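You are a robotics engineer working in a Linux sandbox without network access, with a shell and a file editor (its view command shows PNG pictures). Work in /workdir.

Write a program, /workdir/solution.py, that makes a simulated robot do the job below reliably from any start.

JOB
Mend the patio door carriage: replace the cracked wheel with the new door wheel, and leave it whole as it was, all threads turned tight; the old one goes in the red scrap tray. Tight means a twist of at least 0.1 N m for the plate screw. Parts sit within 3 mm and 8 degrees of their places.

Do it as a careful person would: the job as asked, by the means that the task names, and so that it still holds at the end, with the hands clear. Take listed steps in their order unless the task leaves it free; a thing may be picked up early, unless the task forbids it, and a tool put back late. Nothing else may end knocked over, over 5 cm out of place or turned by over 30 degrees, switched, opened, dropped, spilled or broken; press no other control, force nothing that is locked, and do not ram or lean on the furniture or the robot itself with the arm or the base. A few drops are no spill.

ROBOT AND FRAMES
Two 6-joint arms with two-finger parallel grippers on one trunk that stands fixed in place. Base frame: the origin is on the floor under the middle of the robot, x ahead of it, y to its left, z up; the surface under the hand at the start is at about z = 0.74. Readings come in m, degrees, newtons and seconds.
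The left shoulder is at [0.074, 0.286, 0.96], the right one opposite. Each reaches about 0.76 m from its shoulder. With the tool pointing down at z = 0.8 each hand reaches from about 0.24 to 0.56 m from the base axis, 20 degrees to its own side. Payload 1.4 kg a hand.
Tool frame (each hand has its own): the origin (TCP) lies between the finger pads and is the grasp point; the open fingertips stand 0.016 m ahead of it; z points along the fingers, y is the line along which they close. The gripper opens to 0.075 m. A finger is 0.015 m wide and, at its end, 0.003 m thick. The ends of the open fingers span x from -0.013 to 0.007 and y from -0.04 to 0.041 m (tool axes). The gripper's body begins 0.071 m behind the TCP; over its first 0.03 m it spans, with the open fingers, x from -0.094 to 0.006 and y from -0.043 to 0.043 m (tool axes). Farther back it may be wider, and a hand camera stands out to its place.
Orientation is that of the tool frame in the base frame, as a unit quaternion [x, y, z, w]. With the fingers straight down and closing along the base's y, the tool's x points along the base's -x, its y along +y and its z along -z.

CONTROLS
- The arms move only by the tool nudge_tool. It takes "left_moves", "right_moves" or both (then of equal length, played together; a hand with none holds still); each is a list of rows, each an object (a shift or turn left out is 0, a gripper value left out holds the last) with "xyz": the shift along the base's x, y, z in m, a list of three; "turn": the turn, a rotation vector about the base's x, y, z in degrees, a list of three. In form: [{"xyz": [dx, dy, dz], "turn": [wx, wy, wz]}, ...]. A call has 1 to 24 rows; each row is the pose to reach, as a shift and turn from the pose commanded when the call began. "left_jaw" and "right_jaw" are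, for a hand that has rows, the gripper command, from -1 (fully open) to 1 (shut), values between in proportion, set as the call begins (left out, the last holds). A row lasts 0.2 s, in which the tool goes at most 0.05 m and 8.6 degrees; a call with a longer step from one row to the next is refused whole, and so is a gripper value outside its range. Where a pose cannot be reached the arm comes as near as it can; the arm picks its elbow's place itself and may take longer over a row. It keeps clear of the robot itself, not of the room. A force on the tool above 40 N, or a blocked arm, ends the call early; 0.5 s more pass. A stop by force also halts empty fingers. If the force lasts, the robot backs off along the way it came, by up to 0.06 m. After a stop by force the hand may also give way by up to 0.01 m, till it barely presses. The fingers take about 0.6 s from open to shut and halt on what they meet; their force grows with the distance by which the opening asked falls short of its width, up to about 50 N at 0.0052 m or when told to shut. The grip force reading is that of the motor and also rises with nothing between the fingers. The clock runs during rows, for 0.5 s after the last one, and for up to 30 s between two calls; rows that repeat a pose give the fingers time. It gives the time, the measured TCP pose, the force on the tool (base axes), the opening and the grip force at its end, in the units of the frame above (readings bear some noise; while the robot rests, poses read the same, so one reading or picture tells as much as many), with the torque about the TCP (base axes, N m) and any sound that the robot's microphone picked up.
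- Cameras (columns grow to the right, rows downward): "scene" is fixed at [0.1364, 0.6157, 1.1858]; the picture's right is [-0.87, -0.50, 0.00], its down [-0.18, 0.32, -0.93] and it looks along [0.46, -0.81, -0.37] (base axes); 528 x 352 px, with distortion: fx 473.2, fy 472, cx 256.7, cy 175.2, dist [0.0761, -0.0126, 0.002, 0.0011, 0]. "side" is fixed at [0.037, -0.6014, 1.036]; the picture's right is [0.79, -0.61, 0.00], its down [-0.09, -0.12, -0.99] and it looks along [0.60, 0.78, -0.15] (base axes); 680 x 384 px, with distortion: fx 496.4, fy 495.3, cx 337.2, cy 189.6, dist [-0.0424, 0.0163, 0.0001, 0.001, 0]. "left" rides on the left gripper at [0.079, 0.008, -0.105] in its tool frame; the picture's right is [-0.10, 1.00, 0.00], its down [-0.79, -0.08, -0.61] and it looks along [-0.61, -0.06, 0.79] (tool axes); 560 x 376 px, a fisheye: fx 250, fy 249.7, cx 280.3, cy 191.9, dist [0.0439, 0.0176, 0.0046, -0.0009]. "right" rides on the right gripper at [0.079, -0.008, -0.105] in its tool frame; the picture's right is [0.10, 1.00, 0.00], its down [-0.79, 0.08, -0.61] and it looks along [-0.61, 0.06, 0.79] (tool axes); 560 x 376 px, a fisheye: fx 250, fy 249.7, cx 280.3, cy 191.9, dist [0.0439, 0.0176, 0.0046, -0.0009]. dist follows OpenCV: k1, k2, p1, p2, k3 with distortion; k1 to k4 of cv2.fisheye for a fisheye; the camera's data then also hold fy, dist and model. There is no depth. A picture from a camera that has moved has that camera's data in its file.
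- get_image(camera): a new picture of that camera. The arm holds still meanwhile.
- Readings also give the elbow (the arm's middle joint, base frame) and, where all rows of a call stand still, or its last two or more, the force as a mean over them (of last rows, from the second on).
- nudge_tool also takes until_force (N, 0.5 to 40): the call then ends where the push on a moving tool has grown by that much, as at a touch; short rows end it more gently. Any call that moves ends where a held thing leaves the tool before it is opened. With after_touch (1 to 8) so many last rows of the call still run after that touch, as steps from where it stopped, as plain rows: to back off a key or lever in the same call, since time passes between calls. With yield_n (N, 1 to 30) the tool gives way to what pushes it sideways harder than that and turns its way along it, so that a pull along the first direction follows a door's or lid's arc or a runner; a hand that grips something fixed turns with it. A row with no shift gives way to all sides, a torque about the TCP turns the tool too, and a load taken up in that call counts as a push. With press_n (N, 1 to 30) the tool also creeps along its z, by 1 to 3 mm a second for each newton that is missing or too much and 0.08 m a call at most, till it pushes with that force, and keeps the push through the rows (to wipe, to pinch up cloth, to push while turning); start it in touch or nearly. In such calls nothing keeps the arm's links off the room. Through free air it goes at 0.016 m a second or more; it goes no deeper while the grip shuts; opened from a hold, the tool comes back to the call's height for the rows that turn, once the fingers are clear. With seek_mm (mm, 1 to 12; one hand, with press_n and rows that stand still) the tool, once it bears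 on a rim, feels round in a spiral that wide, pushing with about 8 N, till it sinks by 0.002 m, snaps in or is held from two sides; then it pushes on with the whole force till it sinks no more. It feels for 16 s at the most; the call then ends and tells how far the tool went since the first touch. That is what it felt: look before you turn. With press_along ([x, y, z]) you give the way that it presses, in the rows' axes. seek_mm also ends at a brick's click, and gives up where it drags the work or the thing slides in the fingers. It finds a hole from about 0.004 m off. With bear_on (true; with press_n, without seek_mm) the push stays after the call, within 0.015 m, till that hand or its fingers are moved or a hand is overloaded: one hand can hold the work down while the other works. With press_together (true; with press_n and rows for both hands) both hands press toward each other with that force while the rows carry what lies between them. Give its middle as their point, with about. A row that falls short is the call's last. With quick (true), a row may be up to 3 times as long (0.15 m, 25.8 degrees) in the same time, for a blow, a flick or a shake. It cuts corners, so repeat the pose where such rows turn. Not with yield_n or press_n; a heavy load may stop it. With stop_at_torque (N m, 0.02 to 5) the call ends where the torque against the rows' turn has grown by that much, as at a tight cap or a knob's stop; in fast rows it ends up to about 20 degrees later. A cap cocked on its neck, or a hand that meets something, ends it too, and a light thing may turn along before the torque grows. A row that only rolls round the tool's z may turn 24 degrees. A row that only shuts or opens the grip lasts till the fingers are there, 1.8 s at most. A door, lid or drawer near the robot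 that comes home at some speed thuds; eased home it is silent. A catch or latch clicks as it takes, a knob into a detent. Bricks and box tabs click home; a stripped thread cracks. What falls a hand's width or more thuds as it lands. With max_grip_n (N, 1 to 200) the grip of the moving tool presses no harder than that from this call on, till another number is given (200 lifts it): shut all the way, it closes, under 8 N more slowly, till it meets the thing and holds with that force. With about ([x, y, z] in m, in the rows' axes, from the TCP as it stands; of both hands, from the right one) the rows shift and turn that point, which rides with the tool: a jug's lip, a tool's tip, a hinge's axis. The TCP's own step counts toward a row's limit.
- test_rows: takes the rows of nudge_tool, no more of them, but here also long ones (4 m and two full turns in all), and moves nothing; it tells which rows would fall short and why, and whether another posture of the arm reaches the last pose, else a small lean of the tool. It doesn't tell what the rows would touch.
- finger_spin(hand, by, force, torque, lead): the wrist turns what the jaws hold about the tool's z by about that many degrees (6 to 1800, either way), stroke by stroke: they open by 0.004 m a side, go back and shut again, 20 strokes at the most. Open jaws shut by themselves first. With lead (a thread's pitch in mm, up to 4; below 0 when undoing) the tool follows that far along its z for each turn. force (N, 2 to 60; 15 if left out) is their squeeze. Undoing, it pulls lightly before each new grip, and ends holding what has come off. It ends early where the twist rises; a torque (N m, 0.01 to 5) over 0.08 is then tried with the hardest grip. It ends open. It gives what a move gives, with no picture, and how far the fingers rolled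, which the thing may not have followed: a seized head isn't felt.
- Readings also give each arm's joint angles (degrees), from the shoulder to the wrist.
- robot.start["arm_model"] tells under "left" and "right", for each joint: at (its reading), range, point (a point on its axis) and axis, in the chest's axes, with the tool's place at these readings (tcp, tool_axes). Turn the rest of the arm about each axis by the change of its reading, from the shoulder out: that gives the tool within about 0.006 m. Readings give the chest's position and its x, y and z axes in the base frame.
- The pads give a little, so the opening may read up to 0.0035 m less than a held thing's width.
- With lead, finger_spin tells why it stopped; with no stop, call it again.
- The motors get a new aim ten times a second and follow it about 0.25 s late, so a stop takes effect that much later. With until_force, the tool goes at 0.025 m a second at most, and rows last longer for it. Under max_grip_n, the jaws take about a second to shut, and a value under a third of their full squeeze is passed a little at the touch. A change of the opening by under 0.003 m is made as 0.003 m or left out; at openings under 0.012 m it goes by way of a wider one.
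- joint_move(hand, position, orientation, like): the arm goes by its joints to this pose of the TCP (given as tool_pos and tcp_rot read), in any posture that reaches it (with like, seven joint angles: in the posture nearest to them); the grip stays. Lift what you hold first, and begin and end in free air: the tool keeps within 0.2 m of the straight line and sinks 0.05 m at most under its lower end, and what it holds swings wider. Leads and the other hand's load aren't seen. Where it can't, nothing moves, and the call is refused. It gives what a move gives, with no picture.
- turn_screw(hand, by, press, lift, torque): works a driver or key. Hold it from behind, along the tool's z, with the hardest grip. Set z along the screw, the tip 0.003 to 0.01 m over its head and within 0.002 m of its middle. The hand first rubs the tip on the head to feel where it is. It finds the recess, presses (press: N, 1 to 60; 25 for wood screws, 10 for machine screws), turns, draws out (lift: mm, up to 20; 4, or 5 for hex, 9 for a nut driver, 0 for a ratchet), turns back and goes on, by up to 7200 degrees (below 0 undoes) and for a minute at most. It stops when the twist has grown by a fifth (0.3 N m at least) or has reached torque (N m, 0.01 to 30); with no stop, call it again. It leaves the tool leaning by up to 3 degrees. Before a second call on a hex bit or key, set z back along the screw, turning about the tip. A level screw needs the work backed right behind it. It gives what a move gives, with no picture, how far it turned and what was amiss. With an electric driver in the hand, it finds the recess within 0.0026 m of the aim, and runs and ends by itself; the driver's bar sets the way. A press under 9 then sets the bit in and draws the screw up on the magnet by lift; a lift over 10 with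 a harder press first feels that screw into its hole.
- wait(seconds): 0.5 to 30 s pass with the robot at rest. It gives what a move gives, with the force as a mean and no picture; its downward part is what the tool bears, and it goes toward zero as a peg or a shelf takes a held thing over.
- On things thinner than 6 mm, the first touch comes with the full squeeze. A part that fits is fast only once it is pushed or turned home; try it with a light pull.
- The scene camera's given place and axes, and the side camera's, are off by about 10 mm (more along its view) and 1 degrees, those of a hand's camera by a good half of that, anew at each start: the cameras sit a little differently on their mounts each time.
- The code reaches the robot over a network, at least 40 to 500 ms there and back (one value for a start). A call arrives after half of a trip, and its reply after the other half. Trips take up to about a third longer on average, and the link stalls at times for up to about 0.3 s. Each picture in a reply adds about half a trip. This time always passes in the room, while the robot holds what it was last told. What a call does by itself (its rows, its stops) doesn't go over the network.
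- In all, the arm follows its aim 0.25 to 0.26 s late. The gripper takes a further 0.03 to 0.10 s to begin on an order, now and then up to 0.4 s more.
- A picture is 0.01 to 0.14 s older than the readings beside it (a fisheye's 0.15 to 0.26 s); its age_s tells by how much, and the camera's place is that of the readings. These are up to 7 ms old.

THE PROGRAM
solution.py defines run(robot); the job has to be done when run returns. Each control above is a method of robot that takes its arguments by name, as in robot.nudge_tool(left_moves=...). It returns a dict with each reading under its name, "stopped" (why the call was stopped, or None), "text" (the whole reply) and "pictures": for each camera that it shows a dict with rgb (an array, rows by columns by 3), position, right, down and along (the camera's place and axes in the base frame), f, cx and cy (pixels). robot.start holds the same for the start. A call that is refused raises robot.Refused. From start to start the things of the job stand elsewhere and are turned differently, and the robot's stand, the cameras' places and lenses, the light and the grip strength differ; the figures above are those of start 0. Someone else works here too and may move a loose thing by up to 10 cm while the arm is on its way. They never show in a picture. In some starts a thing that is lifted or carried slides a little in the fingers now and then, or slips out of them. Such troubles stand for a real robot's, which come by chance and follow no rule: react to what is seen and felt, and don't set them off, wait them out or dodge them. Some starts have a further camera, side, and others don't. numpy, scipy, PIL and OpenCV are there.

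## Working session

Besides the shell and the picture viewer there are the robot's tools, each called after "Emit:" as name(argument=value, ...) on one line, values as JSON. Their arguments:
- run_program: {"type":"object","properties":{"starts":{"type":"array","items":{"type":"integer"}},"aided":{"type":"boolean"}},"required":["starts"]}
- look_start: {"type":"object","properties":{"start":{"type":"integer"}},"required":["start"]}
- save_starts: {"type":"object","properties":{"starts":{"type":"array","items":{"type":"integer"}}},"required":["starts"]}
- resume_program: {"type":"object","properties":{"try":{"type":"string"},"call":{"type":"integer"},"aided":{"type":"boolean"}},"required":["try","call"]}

Start 0 reads:
clock: 0.0
left_tool_pos: [0.2674, 0.0526, 0.9698]
left_tcp_rot: [0.003, 1.0, -0.003, -0.001]
left_wrist_force: [0.3, -0.4, 0.3]
left_torque: [-0.03, -0.02, 0.02]
left_width: 0.075
left_grip_force: 0.1
left_joint angles: [44.4, 17.5, 0.0, 86.6, 75.6, 89.6, 44.1]
left_elbow: [0.1309, 0.23, 1.2119]
right_tool_pos: [0.2899, -0.1643, 1.0022]
right_tcp_rot: [-0.002, 1.0, 0.003, 0.001]
right_wrist_force: [0.8, -0.6, 0.0]
right_torque: [0.02, 0.03, 0.03]
right_width: 0.075
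right_grip_force: 0.0
right_joint angles: [26.2, 7.3, 0.0, 91.7, 80.7, 89.7, 26.0]
right_elbow: [0.108, -0.276, 1.222]
chest position: [0.0, -0.0001, 0.9602]
chest axes: [[1.0, 0.0, 0.0], [0.0, 1.0, 0.0], [0.0, 0.0, 1.0]]
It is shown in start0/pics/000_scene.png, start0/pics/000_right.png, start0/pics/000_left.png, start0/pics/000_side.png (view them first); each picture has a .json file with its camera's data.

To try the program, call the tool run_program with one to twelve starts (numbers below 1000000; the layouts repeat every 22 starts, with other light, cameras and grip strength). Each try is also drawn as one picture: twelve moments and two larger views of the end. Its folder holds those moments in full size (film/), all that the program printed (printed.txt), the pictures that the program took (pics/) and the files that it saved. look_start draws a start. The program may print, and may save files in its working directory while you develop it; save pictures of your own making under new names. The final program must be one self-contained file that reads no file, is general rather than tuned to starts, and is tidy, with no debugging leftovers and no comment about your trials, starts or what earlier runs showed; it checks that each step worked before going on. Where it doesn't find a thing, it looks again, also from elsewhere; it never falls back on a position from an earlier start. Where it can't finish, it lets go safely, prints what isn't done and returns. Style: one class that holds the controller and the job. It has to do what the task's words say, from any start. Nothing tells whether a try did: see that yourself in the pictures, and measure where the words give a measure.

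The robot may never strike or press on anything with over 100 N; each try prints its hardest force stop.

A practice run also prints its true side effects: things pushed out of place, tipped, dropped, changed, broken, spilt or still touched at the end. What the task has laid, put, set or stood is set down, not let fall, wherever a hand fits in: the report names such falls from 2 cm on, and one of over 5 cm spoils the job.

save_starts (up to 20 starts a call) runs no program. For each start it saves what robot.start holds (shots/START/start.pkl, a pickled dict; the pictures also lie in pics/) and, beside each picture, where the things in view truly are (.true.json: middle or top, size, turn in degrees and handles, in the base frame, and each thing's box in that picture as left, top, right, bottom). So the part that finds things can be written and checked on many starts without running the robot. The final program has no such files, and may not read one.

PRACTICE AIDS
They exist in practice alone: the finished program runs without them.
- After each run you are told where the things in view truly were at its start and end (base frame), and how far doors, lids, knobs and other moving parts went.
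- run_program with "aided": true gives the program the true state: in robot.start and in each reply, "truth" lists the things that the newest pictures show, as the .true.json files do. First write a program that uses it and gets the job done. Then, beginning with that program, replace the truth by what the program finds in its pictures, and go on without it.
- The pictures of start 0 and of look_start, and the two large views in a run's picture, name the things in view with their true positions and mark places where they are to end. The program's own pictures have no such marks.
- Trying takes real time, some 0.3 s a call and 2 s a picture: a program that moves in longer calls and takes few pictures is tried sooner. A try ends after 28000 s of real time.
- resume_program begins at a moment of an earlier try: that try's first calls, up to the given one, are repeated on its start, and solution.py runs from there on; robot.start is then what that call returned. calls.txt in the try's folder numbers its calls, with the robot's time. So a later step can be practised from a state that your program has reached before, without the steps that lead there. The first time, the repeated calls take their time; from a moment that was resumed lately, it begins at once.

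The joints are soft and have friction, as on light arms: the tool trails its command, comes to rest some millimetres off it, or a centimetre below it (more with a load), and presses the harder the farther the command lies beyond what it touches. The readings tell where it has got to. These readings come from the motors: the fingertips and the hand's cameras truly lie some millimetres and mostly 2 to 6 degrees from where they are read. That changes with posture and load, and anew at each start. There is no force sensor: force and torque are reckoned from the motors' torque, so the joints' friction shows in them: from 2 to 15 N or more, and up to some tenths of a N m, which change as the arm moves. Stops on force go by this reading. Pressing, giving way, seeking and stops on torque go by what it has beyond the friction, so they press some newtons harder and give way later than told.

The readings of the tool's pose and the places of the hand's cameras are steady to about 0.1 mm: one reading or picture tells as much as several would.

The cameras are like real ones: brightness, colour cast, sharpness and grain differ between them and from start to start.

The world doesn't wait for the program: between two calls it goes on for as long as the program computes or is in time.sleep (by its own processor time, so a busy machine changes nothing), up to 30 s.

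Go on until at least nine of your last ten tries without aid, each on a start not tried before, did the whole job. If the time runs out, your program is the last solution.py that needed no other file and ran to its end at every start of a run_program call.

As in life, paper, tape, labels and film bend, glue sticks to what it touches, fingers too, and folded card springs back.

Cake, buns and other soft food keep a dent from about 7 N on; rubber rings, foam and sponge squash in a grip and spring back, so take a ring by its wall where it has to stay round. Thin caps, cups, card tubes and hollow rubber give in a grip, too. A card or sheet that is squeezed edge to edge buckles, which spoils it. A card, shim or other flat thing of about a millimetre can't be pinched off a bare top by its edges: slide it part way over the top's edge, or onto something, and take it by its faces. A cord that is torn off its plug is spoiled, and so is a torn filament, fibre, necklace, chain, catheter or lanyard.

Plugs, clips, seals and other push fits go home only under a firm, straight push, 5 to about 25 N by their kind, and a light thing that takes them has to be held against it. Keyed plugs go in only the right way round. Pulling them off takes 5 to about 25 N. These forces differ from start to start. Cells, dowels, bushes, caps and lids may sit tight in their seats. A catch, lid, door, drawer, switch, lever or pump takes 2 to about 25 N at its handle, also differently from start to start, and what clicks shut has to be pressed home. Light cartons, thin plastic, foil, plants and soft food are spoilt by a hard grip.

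```bash
cd /workdir; ls -laR . | head -50; cat start0/pics/*.json; nproc; free -g; python3 -V; pip list 2>/dev/null
```

```text
.:
total 16
drwxr-xr-x  4 agent agent 4096 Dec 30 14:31 .
drwxr-xr-x 22 root  root  4096 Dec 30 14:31 ..
drwxr-xr-x  2 agent agent 4096 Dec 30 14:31 pics
drwxr-xr-x  3 agent agent 4096 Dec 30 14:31 start0

./pics:
total 8
drwxr-xr-x 2 agent agent 4096 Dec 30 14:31 .
drwxr-xr-x 4 agent agent 4096 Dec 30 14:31 ..

./start0:
total 12
drwxr-xr-x 3 agent agent 4096 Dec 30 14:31 .
drwxr-xr-x 4 agent agent 4096 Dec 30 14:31 ..
drwxr-xr-x 2 agent agent 4096 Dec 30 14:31 pics

./start0/pics:
total 1324
drwxr-xr-x 2 agent agent   4096 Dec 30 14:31 .
drwxr-xr-x 3 agent agent   4096 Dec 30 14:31 ..
-rw-r--r-- 1 agent agent    274 Jan  1  1970 000_left.json
-rw-r--r-- 1 agent agent 284937 Jan  1  1970 000_left.png
-rw-r--r-- 1 agent agent    275 Jan  1  1970 000_right.json
-rw-r--r-- 1 agent agent 294571 Jan  1  1970 000_right.png
-rw-r--r-- 1 agent agent    275 Jan  1  1970 000_scene.json
-rw-r--r-- 1 agent agent 320634 Jan  1  1970 000_scene.png
-rw-r--r-- 1 agent agent    272 Jan  1  1970 000_side.json
-rw-r--r-- 1 agent agent 421969 Jan  1  1970 000_side.png
{"position": [0.188, 0.0612, 1.0753], "right": [0.1027, 0.9947, -0.0075], "down": [0.7872, -0.0766, 0.612], "along": [0.6081, -0.0688, -0.7908], "f": 250.0, "cx": 280.3, "cy": 191.9, "fy": 249.7, "dist": [0.0439, 0.0176, 0.0046, -0.0009], "model": "fisheye", "age_s": 0.163}{"position": [0.2096, -0.1729, 1.1075], "right": [-0.1007, 0.9949, 0.0062], "down": [0.7859, 0.0757, 0.6137], "along": [0.6101, 0.0667, -0.7895], "f": 250.0, "cx": 280.3, "cy": 191.9, "fy": 249.7, "dist": [0.0439, 0.0176, 0.0046, -0.0009], "model": "fisheye", "age_s": 0.254}{"position": [0.1364, 0.6157, 1.1858], "right": [-0.8681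, -0.4964, 0.0], "down": [-0.1832, 0.3204, -0.9294], "along": [0.4614, -0.8068, -0.369], "f": 473.2, "cx": 256.7, "cy": 175.2, "fy": 472.0, "dist": [0.0761, -0.0126, 0.002, 0.0011, 0], "model": "radial", "age_s": 0.036}{"position": [0.037, -0.6014, 1.036], "right": [0.7911, -0.6117, 0.0], "down": [-0.092, -0.119, -0.9886], "along": [0.6047, 0.7821, -0.1504], "f": 496.4, "cx": 337.2, "cy": 189.6, "fy": 495.3, "dist": [-0.0424, 0.0163, 0.0001, 0.001, 0], "model": "radial", "age_s": 0.032}2
               total        used        free      shared  buff/cache   available
Mem:               3           0           3           0           0           3
Swap:              0           0           0
Python 3.13.15
```

View /workdir/start0/pics/000_scene.png

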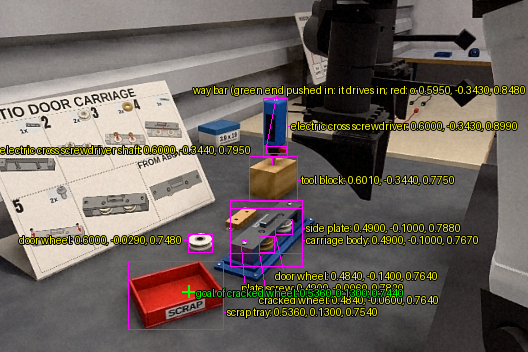

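View /workdir/start0/pics/000_right.png

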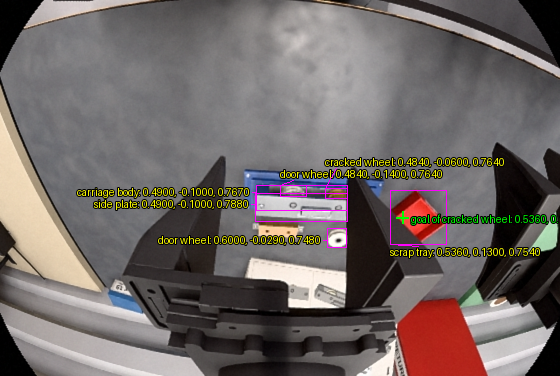

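View /workdir/start0/pics/000_left.png

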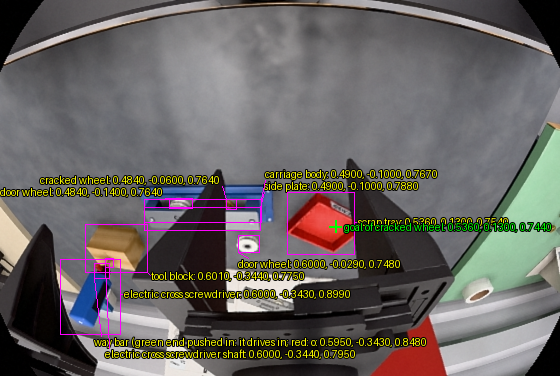

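View /workdir/start0/pics/000_side.png

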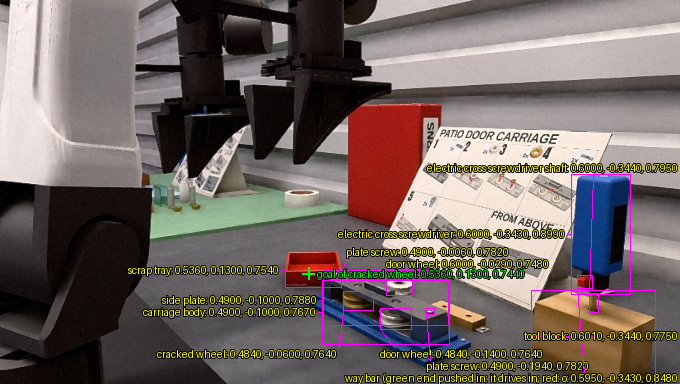

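Emit:
save_starts(starts=[0,1,2,3,4,5,6,7,8,9,10,11,12,13,14,15,16,17,18,19])

```text
shots/0: start.pkl, pics/000_scene.true.json, pics/000_right.true.json, pics/000_left.true.json, pics/000_side.true.json
shots/1: start.pkl, pics/000_scene.true.json, pics/000_right.true.json, pics/000_left.true.json, pics/000_side.true.json
shots/2: start.pkl, pics/000_scene.true.json, pics/000_right.true.json, pics/000_left.true.json, pics/000_side.true.json
shots/3: start.pkl, pics/000_scene.true.json, pics/000_right.true.json, pics/000_left.true.json, pics/000_side.true.json
shots/4: start.pkl, pics/000_scene.true.json, pics/000_right.true.json, pics/000_left.true.json, pics/000_side.true.json
shots/5: start.pkl, pics/000_scene.true.json, pics/000_right.true.json, pics/000_left.true.json, pics/000_side.true.json
shots/6: start.pkl, pics/000_scene.true.json, pics/000_right.true.json, pics/000_left.true.json, pics/000_side.true.json
shots/7: start.pkl, pics/000_scene.true.json, pics/000_right.true.json, pics/000_left.true.json, pics/000_side.true.json
shots/8: start.pkl, pics/000_scene.true.json, pics/000_right.true.json, pics/000_left.true.json, pics/000_side.true.json
shots/9: start.pkl, pics/000_scene.true.json, pics/000_right.true.json, pics/000_left.true.json, pics/000_side.true.json
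shots/10: start.pkl, pics/000_scene.true.json, pics/000_right.true.json, pics/000_left.true.json, pics/000_side.true.json
shots/11: start.pkl, pics/000_scene.true.json, pics/000_right.true.json, pics/000_left.true.json, pics/000_side.true.json
shots/12: start.pkl, pics/000_scene.true.json, pics/000_right.true.json, pics/000_left.true.json, pics/000_side.true.json
shots/13: start.pkl, pics/000_scene.true.json, pics/000_right.true.json, pics/000_left.true.json, pics/000_side.true.json
shots/14: start.pkl, pics/000_scene.true.json, pics/000_right.true.json, pics/000_left.true.json, pics/000_side.true.json
shots/15: start.pkl, pics/000_scene.true.json, pics/000_right.true.json, pics/000_left.true.json, pics/000_side.true.json
shots/16: start.pkl, pics/000_scene.true.json, pics/000_right.true.json, pics/000_left.true.json, pics/000_side.true.json
shots/17: start.pkl, pics/000_scene.true.json, pics/000_right.true.json, pics/000_left.true.json, pics/000_side.true.json
shots/18: start.pkl, pics/000_scene.true.json, pics/000_right.true.json, pics/000_left.true.json, pics/000_side.true.json
shots/19: start.pkl, pics/000_scene.true.json, pics/000_right.true.json, pics/000_left.true.json, pics/000_side.true.json
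```

```bash
cd /workdir; ls; ls -R shots/0; cat shots/0/pics/*scene.true.json; python3 -c "
import cv2, numpy, scipy; print(cv2.__version__, numpy.__version__, scipy.__version__)"; python3 -c "import matplotlib" ; python3 -c "import torch"; python3 -c "import sklearn"; which gcc g++ cc
```

```text
pics
shots
start0
shots/0:
pics
start.pkl

shots/0/pics:
000_left.json
000_left.png
000_left.true.json
000_right.json
000_right.png
000_right.true.json
000_scene.json
000_scene.png
000_scene.true.json
000_side.json
000_side.png
000_side.true.json
{"time_s": 0.0, "things": [{"name": "door wheel", "centre": [0.6, -0.029, 0.748], "size": [0.044, 0.042, 0.016], "yaw": 132.0, "tilt": 0, "foot_top_z": [0.74, 0.756], "box": [188, 234, 212, 252]}, {"name": "door wheel", "centre": [0.484, -0.14, 0.764], "size": [0.044, 0.042, 0.016], "yaw": -90.0, "tilt": 0, "foot_top_z": [0.756, 0.772], "box": [275, 219, 292, 234]}, {"name": "side plate", "centre": [0.49, -0.1, 0.788], "size": [0.21, 0.046, 0.018], "yaw": -90.0, "tilt": 0, "foot_top_z": [0.779, 0.797], "box": [230, 200, 302, 253]}, {"name": "plate screw", "centre": [0.49, -0.006, 0.782], "size": [0.011, 0.011, 0.016], "yaw": -90.0, "tilt": 0, "foot_top_z": [0.774, 0.79], "box": [241, 240, 247, 245]}, {"name": "plate screw", "centre": [0.49, -0.194, 0.782], "size": [0.011, 0.011, 0.016], "yaw": -90.0, "tilt": 0, "foot_top_z": [0.774, 0.79]}, {"name": "cracked wheel", "centre": [0.484, -0.06, 0.764], "size": [0.044, 0.042, 0.016], "yaw": -90.0, "tilt": 0, "foot_top_z": [0.756, 0.772], "box": [259, 236, 274, 252]}, {"name": "red scrap tray", "top": [0.536, 0.13, 0.744], "size": [0.084, 0.108], "yaw": -34.0}, {"name": "carriage body", "centre": [0.49, -0.1, 0.767], "size": [0.21, 0.046, 0.037], "yaw": -90.0, "tilt": 0, "foot_top_z": [0.748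, 0.785], "box": [230, 208, 302, 266]}, {"name": "scrap tray", "centre": [0.536, 0.13, 0.754], "size": [0.12, 0.096, 0.028], "yaw": -124.0, "tilt": 0, "foot_top_z": [0.74, 0.768], "box": [128, 261, 223, 329]}, {"name": "electric cross screwdriver", "centre": [0.6, -0.343, 0.899], "size": [0.042, 0.042, 0.134], "yaw": -94.0, "tilt": 0, "foot_top_z": [0.832, 0.966], "box": [263, 98, 287, 157]}, {"name": "way bar (green end pushed in: it drives in; red: o", "centre": [0.595, -0.343, 0.848], "moves": "slides", "axis": [-1.0, 0.07, -0.01], "now": 0.005, "shut_open": [-0.005, 0.005], "box": [266, 146, 286, 153]}, {"name": "electric cross screwdriver shaft", "centre": [0.6, -0.344, 0.795], "moves": "turns", "axis": [-0.01, 0.0, 1.0], "pivot": [0.601, -0.344, 0.746], "now": -0.0, "shut_open": [0.0, 360.0], "box": [272, 157, 275, 165]}, {"name": "tool block", "centre": [0.601, -0.344, 0.775], "size": [0.105, 0.07, 0.07], "yaw": -94.0, "tilt": 0, "foot_top_z": [0.74, 0.81], "box": [249, 156, 297, 201]}]}4.12.0 2.3.5 1.16.1Traceback (most recent call last):
  File "<string>", line 1, in <module>
    import matplotlib
ModuleNotFoundError: No module named 'matplotlib'
Traceback (most recent call last):
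  File "<string>", line 1, in <module>
    import torch
ModuleNotFoundError: No module named 'torch'
Traceback (most recent call last):
  File "<string>", line 1, in <module>
    import sklearn
ModuleNotFoundError: No module named 'sklearn'
which: no gcc in (/usr/local/sbin:/usr/local/bin:/usr/sbin:/usr/bin:/sbin:/bin)
which: no g++ in (/usr/local/sbin:/usr/local/bin:/usr/sbin:/usr/bin:/sbin:/bin)
which: no cc in (/usr/local/sbin:/usr/local/bin:/usr/sbin:/usr/bin:/sbin:/bin)
```

```bash
cd /workdir; mkdir -p tools view; cat > tools/summ.py <<'E'
import json,glob,pickle,numpy as np
for s in range(22):
    try: st=pickle.load(open(f'shots/{s}/start.pkl','rb'))
    except Exception as e: continue
    th={}
    for f in glob.glob(f'shots/{s}/pics/*.true.json'):
        for t in json.load(open(f))['things']:
            c=tuple(t.get('centre',t.get('top')))
            th[(t['name'],c)]=t
    print('==',s,list(st['pictures'].keys()),st['left_tool_pos'],st['right_tool_pos'],st['chest position'])
    for k in sorted(th):
        t=th[k]
        print('   ',k[0][:30],k[1],t.get('size'),t.get('yaw'),t.get('tilt'),t.get('axis',''),t.get('now',''))
E
python3 tools/summ.py | head -250; python3 -c "
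import pickle
st=pickle.load(open('shots/0/start.pkl','rb'))
for k,v in st.items():
    if k!='pictures': print(k,v)
print({k:v for k,v in st['pictures']['left'].items() if k!='rgb'})
"
```

```text
== 0 ['scene', 'right', 'left', 'side'] [0.2674, 0.0526, 0.9698] [0.2899, -0.1643, 1.0022] [0.0, -0.0001, 0.9602]
    carriage body (0.49, -0.1, 0.767) [0.21, 0.046, 0.037] -90.0 0  
    cracked wheel (0.484, -0.06, 0.764) [0.044, 0.042, 0.016] -90.0 0  
    door wheel (0.484, -0.14, 0.764) [0.044, 0.042, 0.016] -90.0 0  
    door wheel (0.6, -0.029, 0.748) [0.044, 0.042, 0.016] 132.0 0  
    electric cross screwdriver (0.6, -0.343, 0.899) [0.042, 0.042, 0.134] -94.0 0  
    electric cross screwdriver sha (0.6, -0.344, 0.795) None None None [-0.01, 0.0, 1.0] -0.0
    plate screw (0.49, -0.194, 0.782) [0.011, 0.011, 0.016] -90.0 0  
    plate screw (0.49, -0.006, 0.782) [0.011, 0.011, 0.016] -90.0 0  
    red scrap tray (0.536, 0.13, 0.744) [0.084, 0.108] -34.0 None  
    scrap tray (0.536, 0.13, 0.754) [0.12, 0.096, 0.028] -124.0 0  
    side plate (0.49, -0.1, 0.788) [0.21, 0.046, 0.018] -90.0 0  
    tool block (0.601, -0.344, 0.775) [0.105, 0.07, 0.07] -94.0 0  
    way bar (green end pushed in:  (0.595, -0.343, 0.848) None None None [-1.0, 0.07, -0.01] 0.005
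== 1 ['scene', 'right', 'left', 'side'] [0.2591, 0.0813, 1.0024] [0.3317, -0.2139, 0.9692] [-0.0, -0.0001, 0.9598]
    carriage body (0.49, -0.1, 0.767) [0.21, 0.046, 0.037] -90.0 0  
    cracked wheel (0.484, -0.06, 0.764) [0.044, 0.042, 0.016] -90.0 0  
    door wheel (0.357, -0.237, 0.748) [0.044, 0.042, 0.016] -124.0 0  
    door wheel (0.484, -0.14, 0.764) [0.044, 0.042, 0.016] -90.0 0  
    electric cross screwdriver (0.502, -0.374, 0.899) [0.042, 0.042, 0.134] -68.0 0  
    electric cross screwdriver sha (0.503, -0.374, 0.795) None None None [-0.01, 0.0, 1.0] -0.0
    plate screw (0.49, -0.194, 0.782) [0.011, 0.011, 0.016] -90.0 0  
    plate screw (0.49, -0.006, 0.782) [0.011, 0.011, 0.016] -90.0 0  
    red scrap tray (0.557, 0.178, 0.744) [0.084, 0.108] 23.0 None  
    scrap tray (0.557, 0.178, 0.754) [0.12, 0.096, 0.028] -67.0 0  
    side plate (0.49, -0.1, 0.788) [0.21, 0.046, 0.018] -90.0 0  
    tool block (0.503, -0.373, 0.775) [0.105, 0.07, 0.07] -68.0 0  
    way bar (green end pushed in:  (0.498, -0.376, 0.848) None None None [-0.93, -0.37, -0.01] 0.005
== 2 ['scene', 'right', 'left', 'side'] [0.2534, 0.1005, 1.0251] [0.3025, -0.1401, 0.9694] [-0.0, -0.0002, 0.9599]
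    carriage body (0.49, 0.0, 0.767) [0.21, 0.046, 0.037] -90.0 0  
    cracked wheel (0.484, 0.04, 0.764) [0.044, 0.042, 0.016] -90.0 0  
    door wheel (0.371, -0.125, 0.748) [0.044, 0.042, 0.016] -103.0 0  
    door wheel (0.484, -0.04, 0.764) [0.044, 0.042, 0.016] -90.0 0  
    electric cross screwdriver (0.6, -0.225, 0.899) [0.042, 0.042, 0.134] -117.0 0  
    electric cross screwdriver sha (0.601, -0.225, 0.795) None None None [-0.01, 0.0, 1.0] -0.0
    plate screw (0.49, -0.094, 0.782) [0.011, 0.011, 0.016] -90.0 0  
    plate screw (0.49, 0.094, 0.782) [0.011, 0.011, 0.016] -90.0 0  
    red scrap tray (0.611, 0.108, 0.744) [0.084, 0.108] -124.0 None  
    side plate (0.49, 0.0, 0.788) [0.21, 0.046, 0.018] -90.0 0  
    tool block (0.601, -0.226, 0.775) [0.105, 0.07, 0.07] -117.0 0  
    way bar (green end pushed in:  (0.596, -0.223, 0.848) None None None [-0.89, 0.46, -0.01] 0.005
== 3 ['scene', 'right', 'left', 'side'] [0.2633, 0.0798, 1.0117] [0.3191, -0.2308, 1.0067] [0.0, -0.0001, 0.96]
    carriage body (0.49, -0.1, 0.767) [0.21, 0.046, 0.037] -90.0 0  
    cracked wheel (0.484, -0.06, 0.764) [0.044, 0.042, 0.016] -90.0 0  
    door wheel (0.484, -0.14, 0.764) [0.044, 0.042, 0.016] -90.0 0  
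    door wheel (0.582, 0.0, 0.748) [0.044, 0.042, 0.016] -44.0 0  
    electric cross screwdriver (0.63, -0.349, 0.899) [0.042, 0.042, 0.134] -68.0 0  
    electric cross screwdriver sha (0.631, -0.348, 0.795) None None None [-0.01, 0.0, 1.0] -0.0
    plate screw (0.49, -0.194, 0.782) [0.011, 0.011, 0.016] -90.0 0  
    plate screw (0.49, -0.006, 0.782) [0.011, 0.011, 0.016] -90.0 0  
    red scrap tray (0.509, 0.137, 0.744) [0.084, 0.108] 22.0 None  
    scrap tray (0.509, 0.137, 0.754) [0.12, 0.096, 0.028] -68.0 0  
    side plate (0.49, -0.1, 0.788) [0.21, 0.046, 0.018] -90.0 0  
    tool block (0.631, -0.348, 0.775) [0.105, 0.07, 0.07] -68.0 0  
    way bar (green end pushed in:  (0.626, -0.35, 0.848) None None None [-0.93, -0.38, -0.01] 0.005
== 4 ['scene', 'right', 'left', 'side'] [0.2728, 0.0219, 0.97] [0.2814, -0.2765, 0.9691] [-0.0, -0.0, 0.96]
    carriage body (0.54, -0.2, 0.767) [0.21, 0.046, 0.037] -90.0 0  
    cracked wheel (0.534, -0.16, 0.764) [0.044, 0.042, 0.016] -90.0 0  
    door wheel (0.534, -0.24, 0.764) [0.044, 0.042, 0.016] -90.0 0  
    door wheel (0.69, -0.207, 0.748) [0.044, 0.042, 0.016] 79.0 0  
    electric cross screwdriver (0.556, -0.42, 0.899) [0.042, 0.042, 0.134] -76.0 0  
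    electric cross screwdriver sha (0.557, -0.419, 0.795) None None None [-0.01, 0.0, 1.0] -0.0
    plate screw (0.54, -0.294, 0.782) [0.011, 0.011, 0.016] -90.0 0  
    plate screw (0.54, -0.106, 0.782) [0.011, 0.011, 0.016] -90.0 0  
    red scrap tray (0.659, 0.032, 0.744) [0.084, 0.108] -18.0 None  
    scrap tray (0.659, 0.032, 0.754) [0.12, 0.096, 0.028] -108.0 0  
    side plate (0.54, -0.2, 0.788) [0.21, 0.046, 0.018] -90.0 0  
    tool block (0.557, -0.419, 0.775) [0.105, 0.07, 0.07] -76.0 0  
    way bar (green end pushed in:  (0.552, -0.421, 0.848) None None None [-0.97, -0.25, -0.01] 0.005
== 5 ['scene', 'right', 'left', 'side'] [0.2644, 0.0664, 0.9699] [0.3023, -0.1398, 0.9691] [0.0002, 0.0, 0.9601]
    carriage body (0.49, -0.05, 0.767) [0.21, 0.046, 0.037] -90.0 0  
    cracked wheel (0.484, -0.01, 0.764) [0.044, 0.042, 0.016] -90.0 0  
    door wheel (0.348, -0.027, 0.748) [0.044, 0.042, 0.016] 151.0 0  
    door wheel (0.484, -0.09, 0.764) [0.044, 0.042, 0.016] -90.0 0  
    electric cross screwdriver (0.512, -0.284, 0.899) [0.042, 0.042, 0.134] -63.0 0  
    electric cross screwdriver sha (0.513, -0.284, 0.795) None None None [-0.01, 0.0, 1.0] -0.0
    plate screw (0.49, -0.144, 0.782) [0.011, 0.011, 0.016] -90.0 0  
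    plate screw (0.49, 0.044, 0.782) [0.011, 0.011, 0.016] -90.0 0  
    red scrap tray (0.566, 0.166, 0.744) [0.084, 0.108] 27.0 None  
    scrap tray (0.566, 0.166, 0.754) [0.12, 0.096, 0.028] -63.0 0  
    side plate (0.49, -0.05, 0.788) [0.21, 0.046, 0.018] -90.0 0  
    tool block (0.513, -0.284, 0.775) [0.105, 0.07, 0.07] -63.0 0  
    way bar (green end pushed in:  (0.508, -0.286, 0.848) None None None [-0.89, -0.45, -0.01] 0.005
== 6 ['scene', 'right', 'left', 'side'] [0.2645, 0.0688, 0.9708] [0.3094, -0.1271, 0.9693] [0.0001, 0.0, 0.9601]
    carriage body (0.49, -0.05, 0.767) [0.21, 0.046, 0.037] -90.0 0  
    cracked wheel (0.484, -0.01, 0.764) [0.044, 0.042, 0.016] -90.0 0  
    door wheel (0.484, -0.09, 0.764) [0.044, 0.042, 0.016] -90.0 0  
    door wheel (0.647, -0.001, 0.748) [0.044, 0.042, 0.016] -128.0 0  
    electric cross screwdriver (0.515, -0.268, 0.899) [0.042, 0.042, 0.134] -89.0 0  
    electric cross screwdriver sha (0.515, -0.268, 0.795) None None None [-0.01, 0.0, 1.0] -0.0
    plate screw (0.49, -0.144, 0.782) [0.011, 0.011, 0.016] -90.0 0  
    plate screw (0.49, 0.044, 0.782) [0.011, 0.011, 0.016] -90.0 0  
    red scrap tray (0.418, 0.17, 0.744) [0.084, 0.108] -156.0 None  
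    scrap tray (0.418, 0.17, 0.754) [0.12, 0.096, 0.028] 114.0 0  
    side plate (0.49, -0.05, 0.788) [0.21, 0.046, 0.018] -90.0 0  
    tool block (0.516, -0.268, 0.775) [0.105, 0.07, 0.07] -89.0 0  
    way bar (green end pushed in:  (0.51, -0.268, 0.848) None None None [-1.0, -0.01, -0.01] 0.005
== 7 ['scene', 'right', 'left', 'side'] [0.2716, 0.0301, 0.9698] [0.3508, -0.3347, 0.9694] [-0.0001, 0.0001, 0.96]
    carriage body (0.44, -0.2, 0.767) [0.21, 0.046, 0.037] -90.0 0  
    cracked wheel (0.434, -0.16, 0.764) [0.044, 0.042, 0.016] -90.0 0  
    door wheel (0.434, -0.24, 0.764) [0.044, 0.042, 0.016] -90.0 0  
    door wheel (0.579, -0.121, 0.748) [0.044, 0.042, 0.016] -84.0 0  
    electric cross screwdriver (0.57, -0.421, 0.899) [0.042, 0.042, 0.134] -66.0 0  
    electric cross screwdriver sha (0.571, -0.421, 0.795) None None None [-0.01, 0.0, 1.0] -0.0
    plate screw (0.44, -0.294, 0.782) [0.011, 0.011, 0.016] -90.0 0  
    plate screw (0.44, -0.106, 0.782) [0.011, 0.011, 0.016] -90.0 0  
    red scrap tray (0.55, 0.008, 0.744) [0.084, 0.108] -3.0 None  
    scrap tray (0.55, 0.008, 0.754) [0.12, 0.096, 0.028] -93.0 0  
    side plate (0.44, -0.2, 0.788) [0.21, 0.046, 0.018] -90.0 0  
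    tool block (0.571, -0.421, 0.775) [0.105, 0.07, 0.07] -66.0 0  
    way bar (green end pushed in:  (0.566, -0.423, 0.848) None None None [-0.92, -0.4, -0.01] 0.005
== 8 ['scene', 'right', 'left', 'side'] [0.3208, 0.0898, 0.9699] [0.3636, -0.2427, 0.969] [0.0, 0.0, 0.9598]
    carriage body (0.49, -0.1, 0.767) [0.21, 0.046, 0.037] -90.0 0  
    cracked wheel (0.484, -0.06, 0.764) [0.044, 0.042, 0.016] -90.0 0  
    door wheel (0.484, -0.14, 0.764) [0.044, 0.042, 0.016] -90.0 0  
    door wheel (0.584, -0.009, 0.748) [0.044, 0.042, 0.016] -65.0 0  
    electric cross screwdriver (0.502, -0.322, 0.899) [0.042, 0.042, 0.134] -98.0 0  
    electric cross screwdriver sha (0.503, -0.322, 0.795) None None None [-0.01, 0.0, 1.0] -0.0
    plate screw (0.49, -0.194, 0.782) [0.011, 0.011, 0.016] -90.0 0  
    plate screw (0.49, -0.006, 0.782) [0.011, 0.011, 0.016] -90.0 0  
    red scrap tray (0.577, 0.102, 0.744) [0.084, 0.108] -2.0 None  
    scrap tray (0.577, 0.102, 0.754) [0.12, 0.096, 0.028] -92.0 0  
    side plate (0.49, -0.1, 0.788) [0.21, 0.046, 0.018] -90.0 0  
    tool block (0.503, -0.322, 0.775) [0.105, 0.07, 0.07] -98.0 0  
    way bar (green end pushed in:  (0.498, -0.321, 0.848) None None None [-0.99, 0.14, -0.01] 0.005
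== 9 ['scene', 'right', 'left', 'side'] [0.2661, 0.0567, 0.9691] [0.3128, -0.2375, 1.01] [-0.0, 0.0, 0.9599]
    carriage body (0.49, -0.1, 0.767) [0.21, 0.046, 0.037] -90.0 0  
    cracked wheel (0.484, -0.06, 0.764) [0.044, 0.042, 0.016] -90.0 0  
    door wheel (0.386, -0.076, 0.748) [0.044, 0.042, 0.016] 27.0 0  
    door wheel (0.484, -0.14, 0.764) [0.044, 0.042, 0.016] -90.0 0  
    electric cross screwdriver (0.491, -0.375, 0.899) [0.042, 0.042, 0.134] -70.0 0  
    electric cross screwdriver sha (0.492, -0.375, 0.795) None None None [-0.01, 0.0, 1.0] -0.0
    leaflet (0.726, -0.198, 0.873) [0.42, 0.193, 0.265] -110.0 0  
    plate screw (0.49, -0.194, 0.782) [0.011, 0.011, 0.016] -90.0 0  
    plate screw (0.49, -0.006, 0.782) [0.011, 0.011, 0.016] -90.0 0  
    red scrap tray (0.381, 0.106, 0.744) [0.084, 0.108] -120.0 None  
    scrap tray (0.381, 0.106, 0.754) [0.12, 0.096, 0.028] 150.0 0  
    side plate (0.49, -0.1, 0.788) [0.21, 0.046, 0.018] -90.0 0  
    tool block (0.492, -0.375, 0.775) [0.105, 0.07, 0.07] -70.0 0  
    way bar (green end pushed in:  (0.487, -0.377, 0.848) None None None [-0.94, -0.34, -0.01] 0.005
== 10 ['scene', 'right', 'left', 'side'] [0.2723, 0.0263, 0.9698] [0.3294, -0.2761, 1.0115] [-0.0, 0.0, 0.96]
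    carriage body (0.54, -0.2, 0.767) [0.21, 0.046, 0.037] -90.0 0  
    cracked wheel (0.534, -0.16, 0.764) [0.044, 0.042, 0.016] -90.0 0  
    door wheel (0.534, -0.24, 0.764) [0.044, 0.042, 0.016] -90.0 0  
    door wheel (0.632, -0.152, 0.748) [0.044, 0.042, 0.016] -111.0 0  
    electric cross screwdriver (0.59, -0.453, 0.899) [0.042, 0.042, 0.134] -102.0 0  
    electric cross screwdriver sha (0.591, -0.453, 0.795) None None None [-0.01, 0.0, 1.0] -0.0
    plate screw (0.54, -0.294, 0.782) [0.011, 0.011, 0.016] -90.0 0  
    plate screw (0.54, -0.106, 0.782) [0.011, 0.011, 0.016] -90.0 0  
    red scrap tray (0.573, 0.028, 0.744) [0.084, 0.108] 4.0 None  
    scrap tray (0.573, 0.028, 0.754) [0.12, 0.096, 0.028] -86.0 0  
    side plate (0.54, -0.2, 0.788) [0.21, 0.046, 0.018] -90.0 0  
    tool block (0.591, -0.454, 0.775) [0.105, 0.07, 0.07] -102.0 0  
    way bar (green end pushed in:  (0.586, -0.452, 0.848) None None None [-0.98, 0.21, -0.01] 0.005
== 11 ['scene', 'right', 'left', 'side'] [0.2594, 0.0789, 1.0097] [0.3351, -0.209, 0.9696] [-0.0001, -0.0, 0.96]
    carriage body (0.49, -0.1, 0.767) [0.21, 0.046, 0.037] -90.0 0  
    cracked wheel (0.484, -0.06, 0.764) [0.044, 0.042, 0.016] -90.0 0  
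    door wheel (0.484, -0.14, 0.764) [0.044, 0.042, 0.016] -90.0 0  
    door wheel (0.487, 0.081, 0.748) [0.044, 0.042, 0.016] -7.0 0  
    electric cross screwdriver (0.619, -0.316, 0.899) [0.042, 0.042, 0.134] -80.0 0  
    electric cross screwdriver sha (0.619, -0.316, 0.795) None None None [-0.01, 0.0, 1.0] -0.0
    plate screw (0.49, -0.194, 0.782) [0.011, 0.011, 0.016] -90.0 0  
    plate screw (0.49, -0.006, 0.782) [0.011, 0.011, 0.016] -90.0 0  
    red scrap tray (0.633, 0.03, 0.744) [0.084, 0.108] -42.0 None  
    scrap tray (0.633, 0.03, 0.754) [0.12, 0.096, 0.028] -132.0 0  
    side plate (0.49, -0.1, 0.788) [0.21, 0.046, 0.018] -90.0 0  
    tool block (0.62, -0.316, 0.775) [0.105, 0.07, 0.07] -80.0 0  
    way bar (green end pushed in:  (0.614, -0.317, 0.848) None None None [-0.98, -0.18, -0.01] 0.005
== 12 ['scene', 'right', 'left', 'side'] [0.2674, 0.0587, 1.0041] [0.2395, -0.4863, 0.9685] [-0.0001, -0.0, 0.9603]
    carriage body (0.49, -0.1, 0.767) [0.21, 0.046, 0.037] -90.0 0  
    cracked wheel (0.484, -0.06, 0.764) [0.044, 0.042, 0.016] -90.0 0  
    door wheel (0.484, -0.14, 0.764) [0.044, 0.042, 0.016] -90.0 0  
    door wheel (0.63, -0.015, 0.748) [0.044, 0.042, 0.016] -135.0 0  
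    electric cross screwdriver (0.56, -0.378, 0.899) [0.042, 0.042, 0.134] -105.0 0  
    electric cross screwdriver sha (0.561, -0.379, 0.795) None None None [-0.01, 0.0, 1.0] -0.0
    plate screw (0.49, -0.006, 0.782) [0.011, 0.011, 0.016] -90.0 0  
    red scrap tray (0.527, 0.141, 0.744) [0.084, 0.108] -25.0 None  
    scrap tray (0.527, 0.141, 0.754) [0.12, 0.096, 0.028] -115.0 0  
    side plate (0.49, -0.1, 0.788) [0.21, 0.046, 0.018] -90.0 0  
    tool block (0.561, -0.379, 0.775) [0.105, 0.07, 0.07] -105.0 0  
    way bar (green end pushed in:  (0.556, -0.377, 0.848) None None None [-0.97, 0.26, -0.01] 0.005
== 13 ['scene', 'right', 'left', 'side'] [0.2681, 0.0497, 0.97] [0.3322, -0.2124, 0.9693] [0.0001, -0.0001, 0.9599]
    carriage body (0.49, -0.1, 0.767) [0.21, 0.046, 0.037] -90.0 0  
    cracked wheel (0.484, -0.06, 0.764) [0.044, 0.042, 0.016] -90.0 0  
    door wheel (0.391, 0.006, 0.748) [0.044, 0.042, 0.016] 1.0 0  
    door wheel (0.484, -0.14, 0.764) [0.044, 0.042, 0.016] -90.0 0  
    electric cross screwdriver (0.525, -0.304, 0.899) [0.042, 0.042, 0.134] -58.0 0  
    electric cross screwdriver sha (0.526, -0.303, 0.795) None None None [-0.01, 0.0, 1.0] -0.0
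    plate screw (0.49, -0.194, 0.782) [0.011, 0.011, 0.016] -90.0 0  
    plate screw (0.49, -0.006, 0.782) [0.011, 0.011, 0.016] -90.0 0  
    red scrap tray (0.608, 0.112, 0.744) [0.084, 0.108] 3.0 None  
    scrap tray (0.608, 0.112, 0.754) [0.12, 0.096, 0.028] -87.0 0  
    side plate (0.49, -0.1, 0.788) [0.21, 0.046, 0.018] -90.0 0  
    tool block (0.526, -0.303, 0.775) [0.105, 0.07, 0.07] -58.0 0  
    way bar (green end pushed in:  (0.521, -0.306, 0.848) None None None [-0.85, -0.53, -0.01] 0.005
== 14 ['scene', 'right', 'left', 'side'] [0.2658, 0.0602, 1.0115] [0.335, -0.2086, 0.9695] [-0.0, -0.0, 0.9599]
    carriage body (0.49, -0.1, 0.767) [0.21, 0.046, 0.037] -90.0 0  
    cracked wheel (0.484, -0.06, 0.764) [0.044, 0.042, 0.016] -90.0 0  
    door wheel (0.358, -0.114, 0.748) [0.044, 0.042, 0.016] 20.0 0  
    door wheel (0.484, -0.14, 0.764) [0.044, 0.042, 0.016] -90.0 0  
    electric cross screwdriver (0.538, -0.317, 0.899) [0.042, 0.042, 0.134] -94.0 0  
    electric cross screwdriver sha (0.538, -0.317, 0.795) None None None [-0.01, 0.0, 1.0] -0.0
    leaflet (0.755, -0.211, 0.873) [0.42, 0.193, 0.265] -93.0 0  
    plate screw (0.49, -0.006, 0.782) [0.011, 0.011, 0.016] -90.0 0  
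    red scrap tray (0.622, 0.124, 0.744) [0.084, 0.108] -19.0 None  
    side plate (0.49, -0.1, 0.788) [0.21, 0.046, 0.018] -90.0 0  
    tool block (0.539, -0.317, 0.775) [0.105, 0.07, 0.07] -94.0 0  
    way bar (green end pushed in:  (0.533, -0.317, 0.848) None None None [-1.0, 0.06, -0.01] 0.005
== 15 ['scene', 'right', 'left', 'side'] [0.3026, 0.14, 0.9911] [0.3463, -0.1904, 0.9694] [-0.0002, -0.0001, 0.9599]
    carriage body (0.49, -0.05, 0.767) [0.21, 0.046, 0.037] -90.0 0  
    cracked wheel (0.484, -0.01, 0.764) [0.044, 0.042, 0.016] -90.0 0  
    door wheel (0.395, -0.035, 0.748) [0.044, 0.042, 0.016] 60.0 0  
    door wheel (0.484, -0.09, 0.764) [0.044, 0.042, 0.016] -90.0 0  
    electric cross screwdriver (0.433, -0.301, 0.899) [0.042, 0.042, 0.134] -89.0 0  
    electric cross screwdriver sha (0.434, -0.301, 0.795) None None None [-0.01, 0.0, 1.0] -0.0
    plate screw (0.49, 0.044, 0.782) [0.011, 0.011, 0.016] -90.0 0  
    red scrap tray (0.494, 0.175, 0.744) [0.084, 0.108] 77.0 None  
    scrap tray (0.494, 0.175, 0.754) [0.12, 0.096, 0.028] -13.0 0  
    side plate (0.49, -0.05, 0.788) [0.21, 0.046, 0.018] -90.0 0  
    tool block (0.434, -0.301, 0.775) [0.105, 0.07, 0.07] -89.0 0  
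    way bar (green end pushed in:  (0.429, -0.301, 0.848) None None None [-1.0, -0.02, -0.01] 0.005
== 16 ['scene', 'right', 'left', 'side'] [0.2614, 0.4598, 1.006] [0.3051, -0.1342, 0.9694] [0.0002, 0.0, 0.9597]
    carriage body (0.49, 0.0, 0.767) [0.21, 0.046, 0.037] -90.0 0  
    cracked wheel (0.484, 0.04, 0.764) [0.044, 0.042, 0.016] -90.0 0  
    door wheel (0.373, -0.005, 0.748) [0.044, 0.042, 0.016] -124.0 0  
    door wheel (0.484, -0.04, 0.764) [0.044, 0.042, 0.016] -90.0 0  
    electric cross screwdriver (0.46, -0.232, 0.899) [0.042, 0.042, 0.134] -63.0 0  
    electric cross screwdriver sha (0.46, -0.231, 0.795) None None None [-0.01, 0.0, 1.0] -0.0
    plate screw (0.49, -0.094, 0.782) [0.011, 0.011, 0.016] -90.0 0  
    red scrap tray (0.62, 0.088, 0.744) [0.084, 0.108] -3.0 None  
    scrap tray (0.62, 0.088, 0.754) [0.12, 0.096, 0.028] -93.0 0  
    side plate (0.49, 0.0, 0.788) [0.21, 0.046, 0.018] -90.0 0  
    tool block (0.46, -0.231, 0.775) [0.105, 0.07, 0.07] -63.0 0  
    way bar (green end pushed in:  (0.455, -0.234, 0.848) None None None [-0.89, -0.46, -0.01] 0.005
== 17 ['scene', 'right', 'left', 'side'] [0.2724, 0.0253, 0.9703] [0.3022, -0.2547, 0.9694] [0.0001, 0.0, 0.96]
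    carriage body (0.54, -0.2, 0.767) [0.21, 0.046, 0.037] -90.0 0  
    cracked wheel (0.534, -0.16, 0.764) [0.044, 0.042, 0.016] -90.0 0  
    door wheel (0.457, -0.181, 0.748) [0.044, 0.042, 0.016] -127.0 0  
    door wheel (0.534, -0.24, 0.764) [0.044, 0.042, 0.016] -90.0 0  
    electric cross screwdriver (0.648, -0.413, 0.899) [0.042, 0.042, 0.134] -72.0 0  
    electric cross screwdriver sha (0.649, -0.413, 0.795) None None None [-0.01, 0.0, 1.0] -0.0
    plate screw (0.54, -0.294, 0.782) [0.011, 0.011, 0.016] -90.0 0  
    plate screw (0.54, -0.106, 0.782) [0.011, 0.011, 0.016] -90.0 0  
    red scrap tray (0.493, 0.01, 0.744) [0.084, 0.108] 129.0 None  
    scrap tray (0.493, 0.01, 0.754) [0.12, 0.096, 0.028] 39.0 0  
    side plate (0.54, -0.2, 0.788) [0.21, 0.046, 0.018] -90.0 0  
    tool block (0.649, -0.413, 0.775) [0.105, 0.07, 0.07] -72.0 0  
    way bar (green end pushed in:  (0.644, -0.415, 0.848) None None None [-0.95, -0.31, -0.01] 0.005
== 18 ['scene', 'right', 'left', 'side'] [0.2721, 0.0317, 0.9697] [0.2979, -0.2598, 1.0166] [0.0002, 0.0, 0.96]
    carriage body (0.49, -0.15, 0.767) [0.21, 0.046, 0.037] -90.0 0  
stopped None
text clock: 0.0
left_tool_pos: [0.2674, 0.0526, 0.9698]
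left_tcp_rot: [0.003, 1.0, -0.003, -0.001]
left_wrist_force: [0.3, -0.4, 0.3]
left_torque: [-0.03, -0.02, 0.02]
left_width: 0.075
left_grip_force: 0.1
left_joint angles: [44.4, 17.5, 0.0, 86.6, 75.6, 89.6, 44.1]
left_elbow: [0.1309, 0.23, 1.2119]
right_tool_pos: [0.2899, -0.1643, 1.0022]
right_tcp_rot: [-0.002, 1.0, 0.003, 0.001]
right_wrist_force: [0.8, -0.6, 0.0]
right_torque: [0.02, 0.03, 0.03]
right_width: 0.075
right_grip_force: 0.0
right_joint angles: [26.2, 7.3, 0.0, 91.7, 80.7, 89.7, 26.0]
right_elbow: [0.108, -0.276, 1.222]
chest position: [0.0, -0.0001, 0.9602]
chest axes: [[1.0, 0.0, 0.0], [0.0, 1.0, 0.0], [0.0, 0.0, 1.0]]
clock 0.0
left_tool_pos [0.2674, 0.0526, 0.9698]
left_tcp_rot [0.003, 1.0, -0.003, -0.001]
left_wrist_force [0.3, -0.4, 0.3]
left_torque [-0.03, -0.02, 0.02]
left_width 0.075
left_grip_force 0.1
left_joint angles [44.4, 17.5, 0.0, 86.6, 75.6, 89.6, 44.1]
left_elbow [0.1309, 0.23, 1.2119]
right_tool_pos [0.2899, -0.1643, 1.0022]
right_tcp_rot [-0.002, 1.0, 0.003, 0.001]
right_wrist_force [0.8, -0.6, 0.0]
right_torque [0.02, 0.03, 0.03]
right_width 0.075
right_grip_force 0.0
right_joint angles [26.2, 7.3, 0.0, 91.7, 80.7, 89.7, 26.0]
right_elbow [0.108, -0.276, 1.222]
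chest position [0.0, -0.0001, 0.9602]
chest axes [[1.0, 0.0, 0.0], [0.0, 1.0, 0.0], [0.0, 0.0, 1.0]]
arm_model {'left': {'at': [44.38, 17.53, 0.01, 86.59, 75.64, 89.64, 44.1], 'range': [[-148.0, 173.0], [-88.0, 118.0], [0.0, 0.0], [2.0, 175.0], [-88.0, 88.0], [2.0, 178.0], [-118.0, 118.0]], 'point': [[0.06, 0.3, -0.0409], [0.0743, 0.286, 0.0], [0.0743, 0.286, 0.0], [0.1311, 0.2304, 0.2517], [0.3114, 0.054, 0.2502], [0.3399, 0.0262, 0.1764], [0.3116, 0.0535, 0.1409]], 'axis': [[0.0, 0.0, -1.0], [0.6994, 0.7147, 0.0], [0.0, 0.0, 0.0], [0.6994, 0.7147, 0.0], [0.6994, 0.7147, 0.0], [0.7147, -0.6994, 0.0043], [0.0014, 0.0075, 1.0]], 'slides': [False, False, False, False, False, False, False], 'tcp': [0.2674, 0.0527, 0.0099], 'tool_axes': [[-1.0, 0.0049, 0.0014], [0.0049, 1.0, -0.0075], [-0.0014, -0.0075, -1.0]]}, 'right': {'at': [26.19, 7.3, 0.0, 91.75, 80.74, 89.69, 26.0], 'range': [[-148.0, 173.0], [-88.0, 118.0], [0.0, 0.0], [2.0, 175.0], [-88.0, 88.0], [2.0, 178.0], [-118.0, 118.0]], 'point': [[0.06, -0.3, -0.0409], [0.0779, -0.2911, 0.0], [0.0779, -0.2911, 0.0], [0.108, -0.2763, 0.2619], [0.3336, -0.1654, 0.2826], [0.3693, -0.1478, 0.2087], [0.3339, -0.165, 0.1733]], 'axis': [[0.0, 0.0, 1.0], [-0.4414, 0.8973, 0.0], [0.0, 0.0, 0.0], [-0.4414, 0.8973, 0.0], [-0.4414, 0.8973, 0.0], [-0.8973, -0.4414, -0.0037], [0.0009, 0.0065, -1.0]], 'slides': [False, False, False, False, False, False, False], 'tcp': [0.29, -0.1643, 0.0423], 'tool_axes': [[-1.0, -0.0034, -0.0009], [-0.0034, 1.0, 0.0065], [0.0009, 0.0065, -1.0]]}}
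{'position': array([0.188 , 0.0612, 1.0753]), 'right': array([ 0.1027,  0.9947, -0.0075]), 'down': array([ 0.7872, -0.0766,  0.612 ]), 'along': array([ 0.6081, -0.0688, -0.7908]), 'f': 250.0, 'cx': 280.3, 'cy': 191.9, 'fy': 249.7, 'dist': array([ 0.0439,  0.0176,  0.0046, -0.0009]), 'model': 'fisheye', 'age_s': 0.163}
```

```bash
cd /workdir; python3 -c "
import cv2
a=cv2.imread('shots/0/pics/000_side.png')
cv2.imwrite('view/a.png',cv2.resize(a[110:384,270:680],None,fx=3.6,fy=3.6,interpolation=cv2.INTER_CUBIC))
a=cv2.imread('shots/0/pics/000_scene.png')
cv2.imwrite('view/b.png',cv2.resize(a[70:340,0:340],None,fx=4,fy=4,interpolation=cv2.INTER_CUBIC))
"
```

```text
(no output)
```

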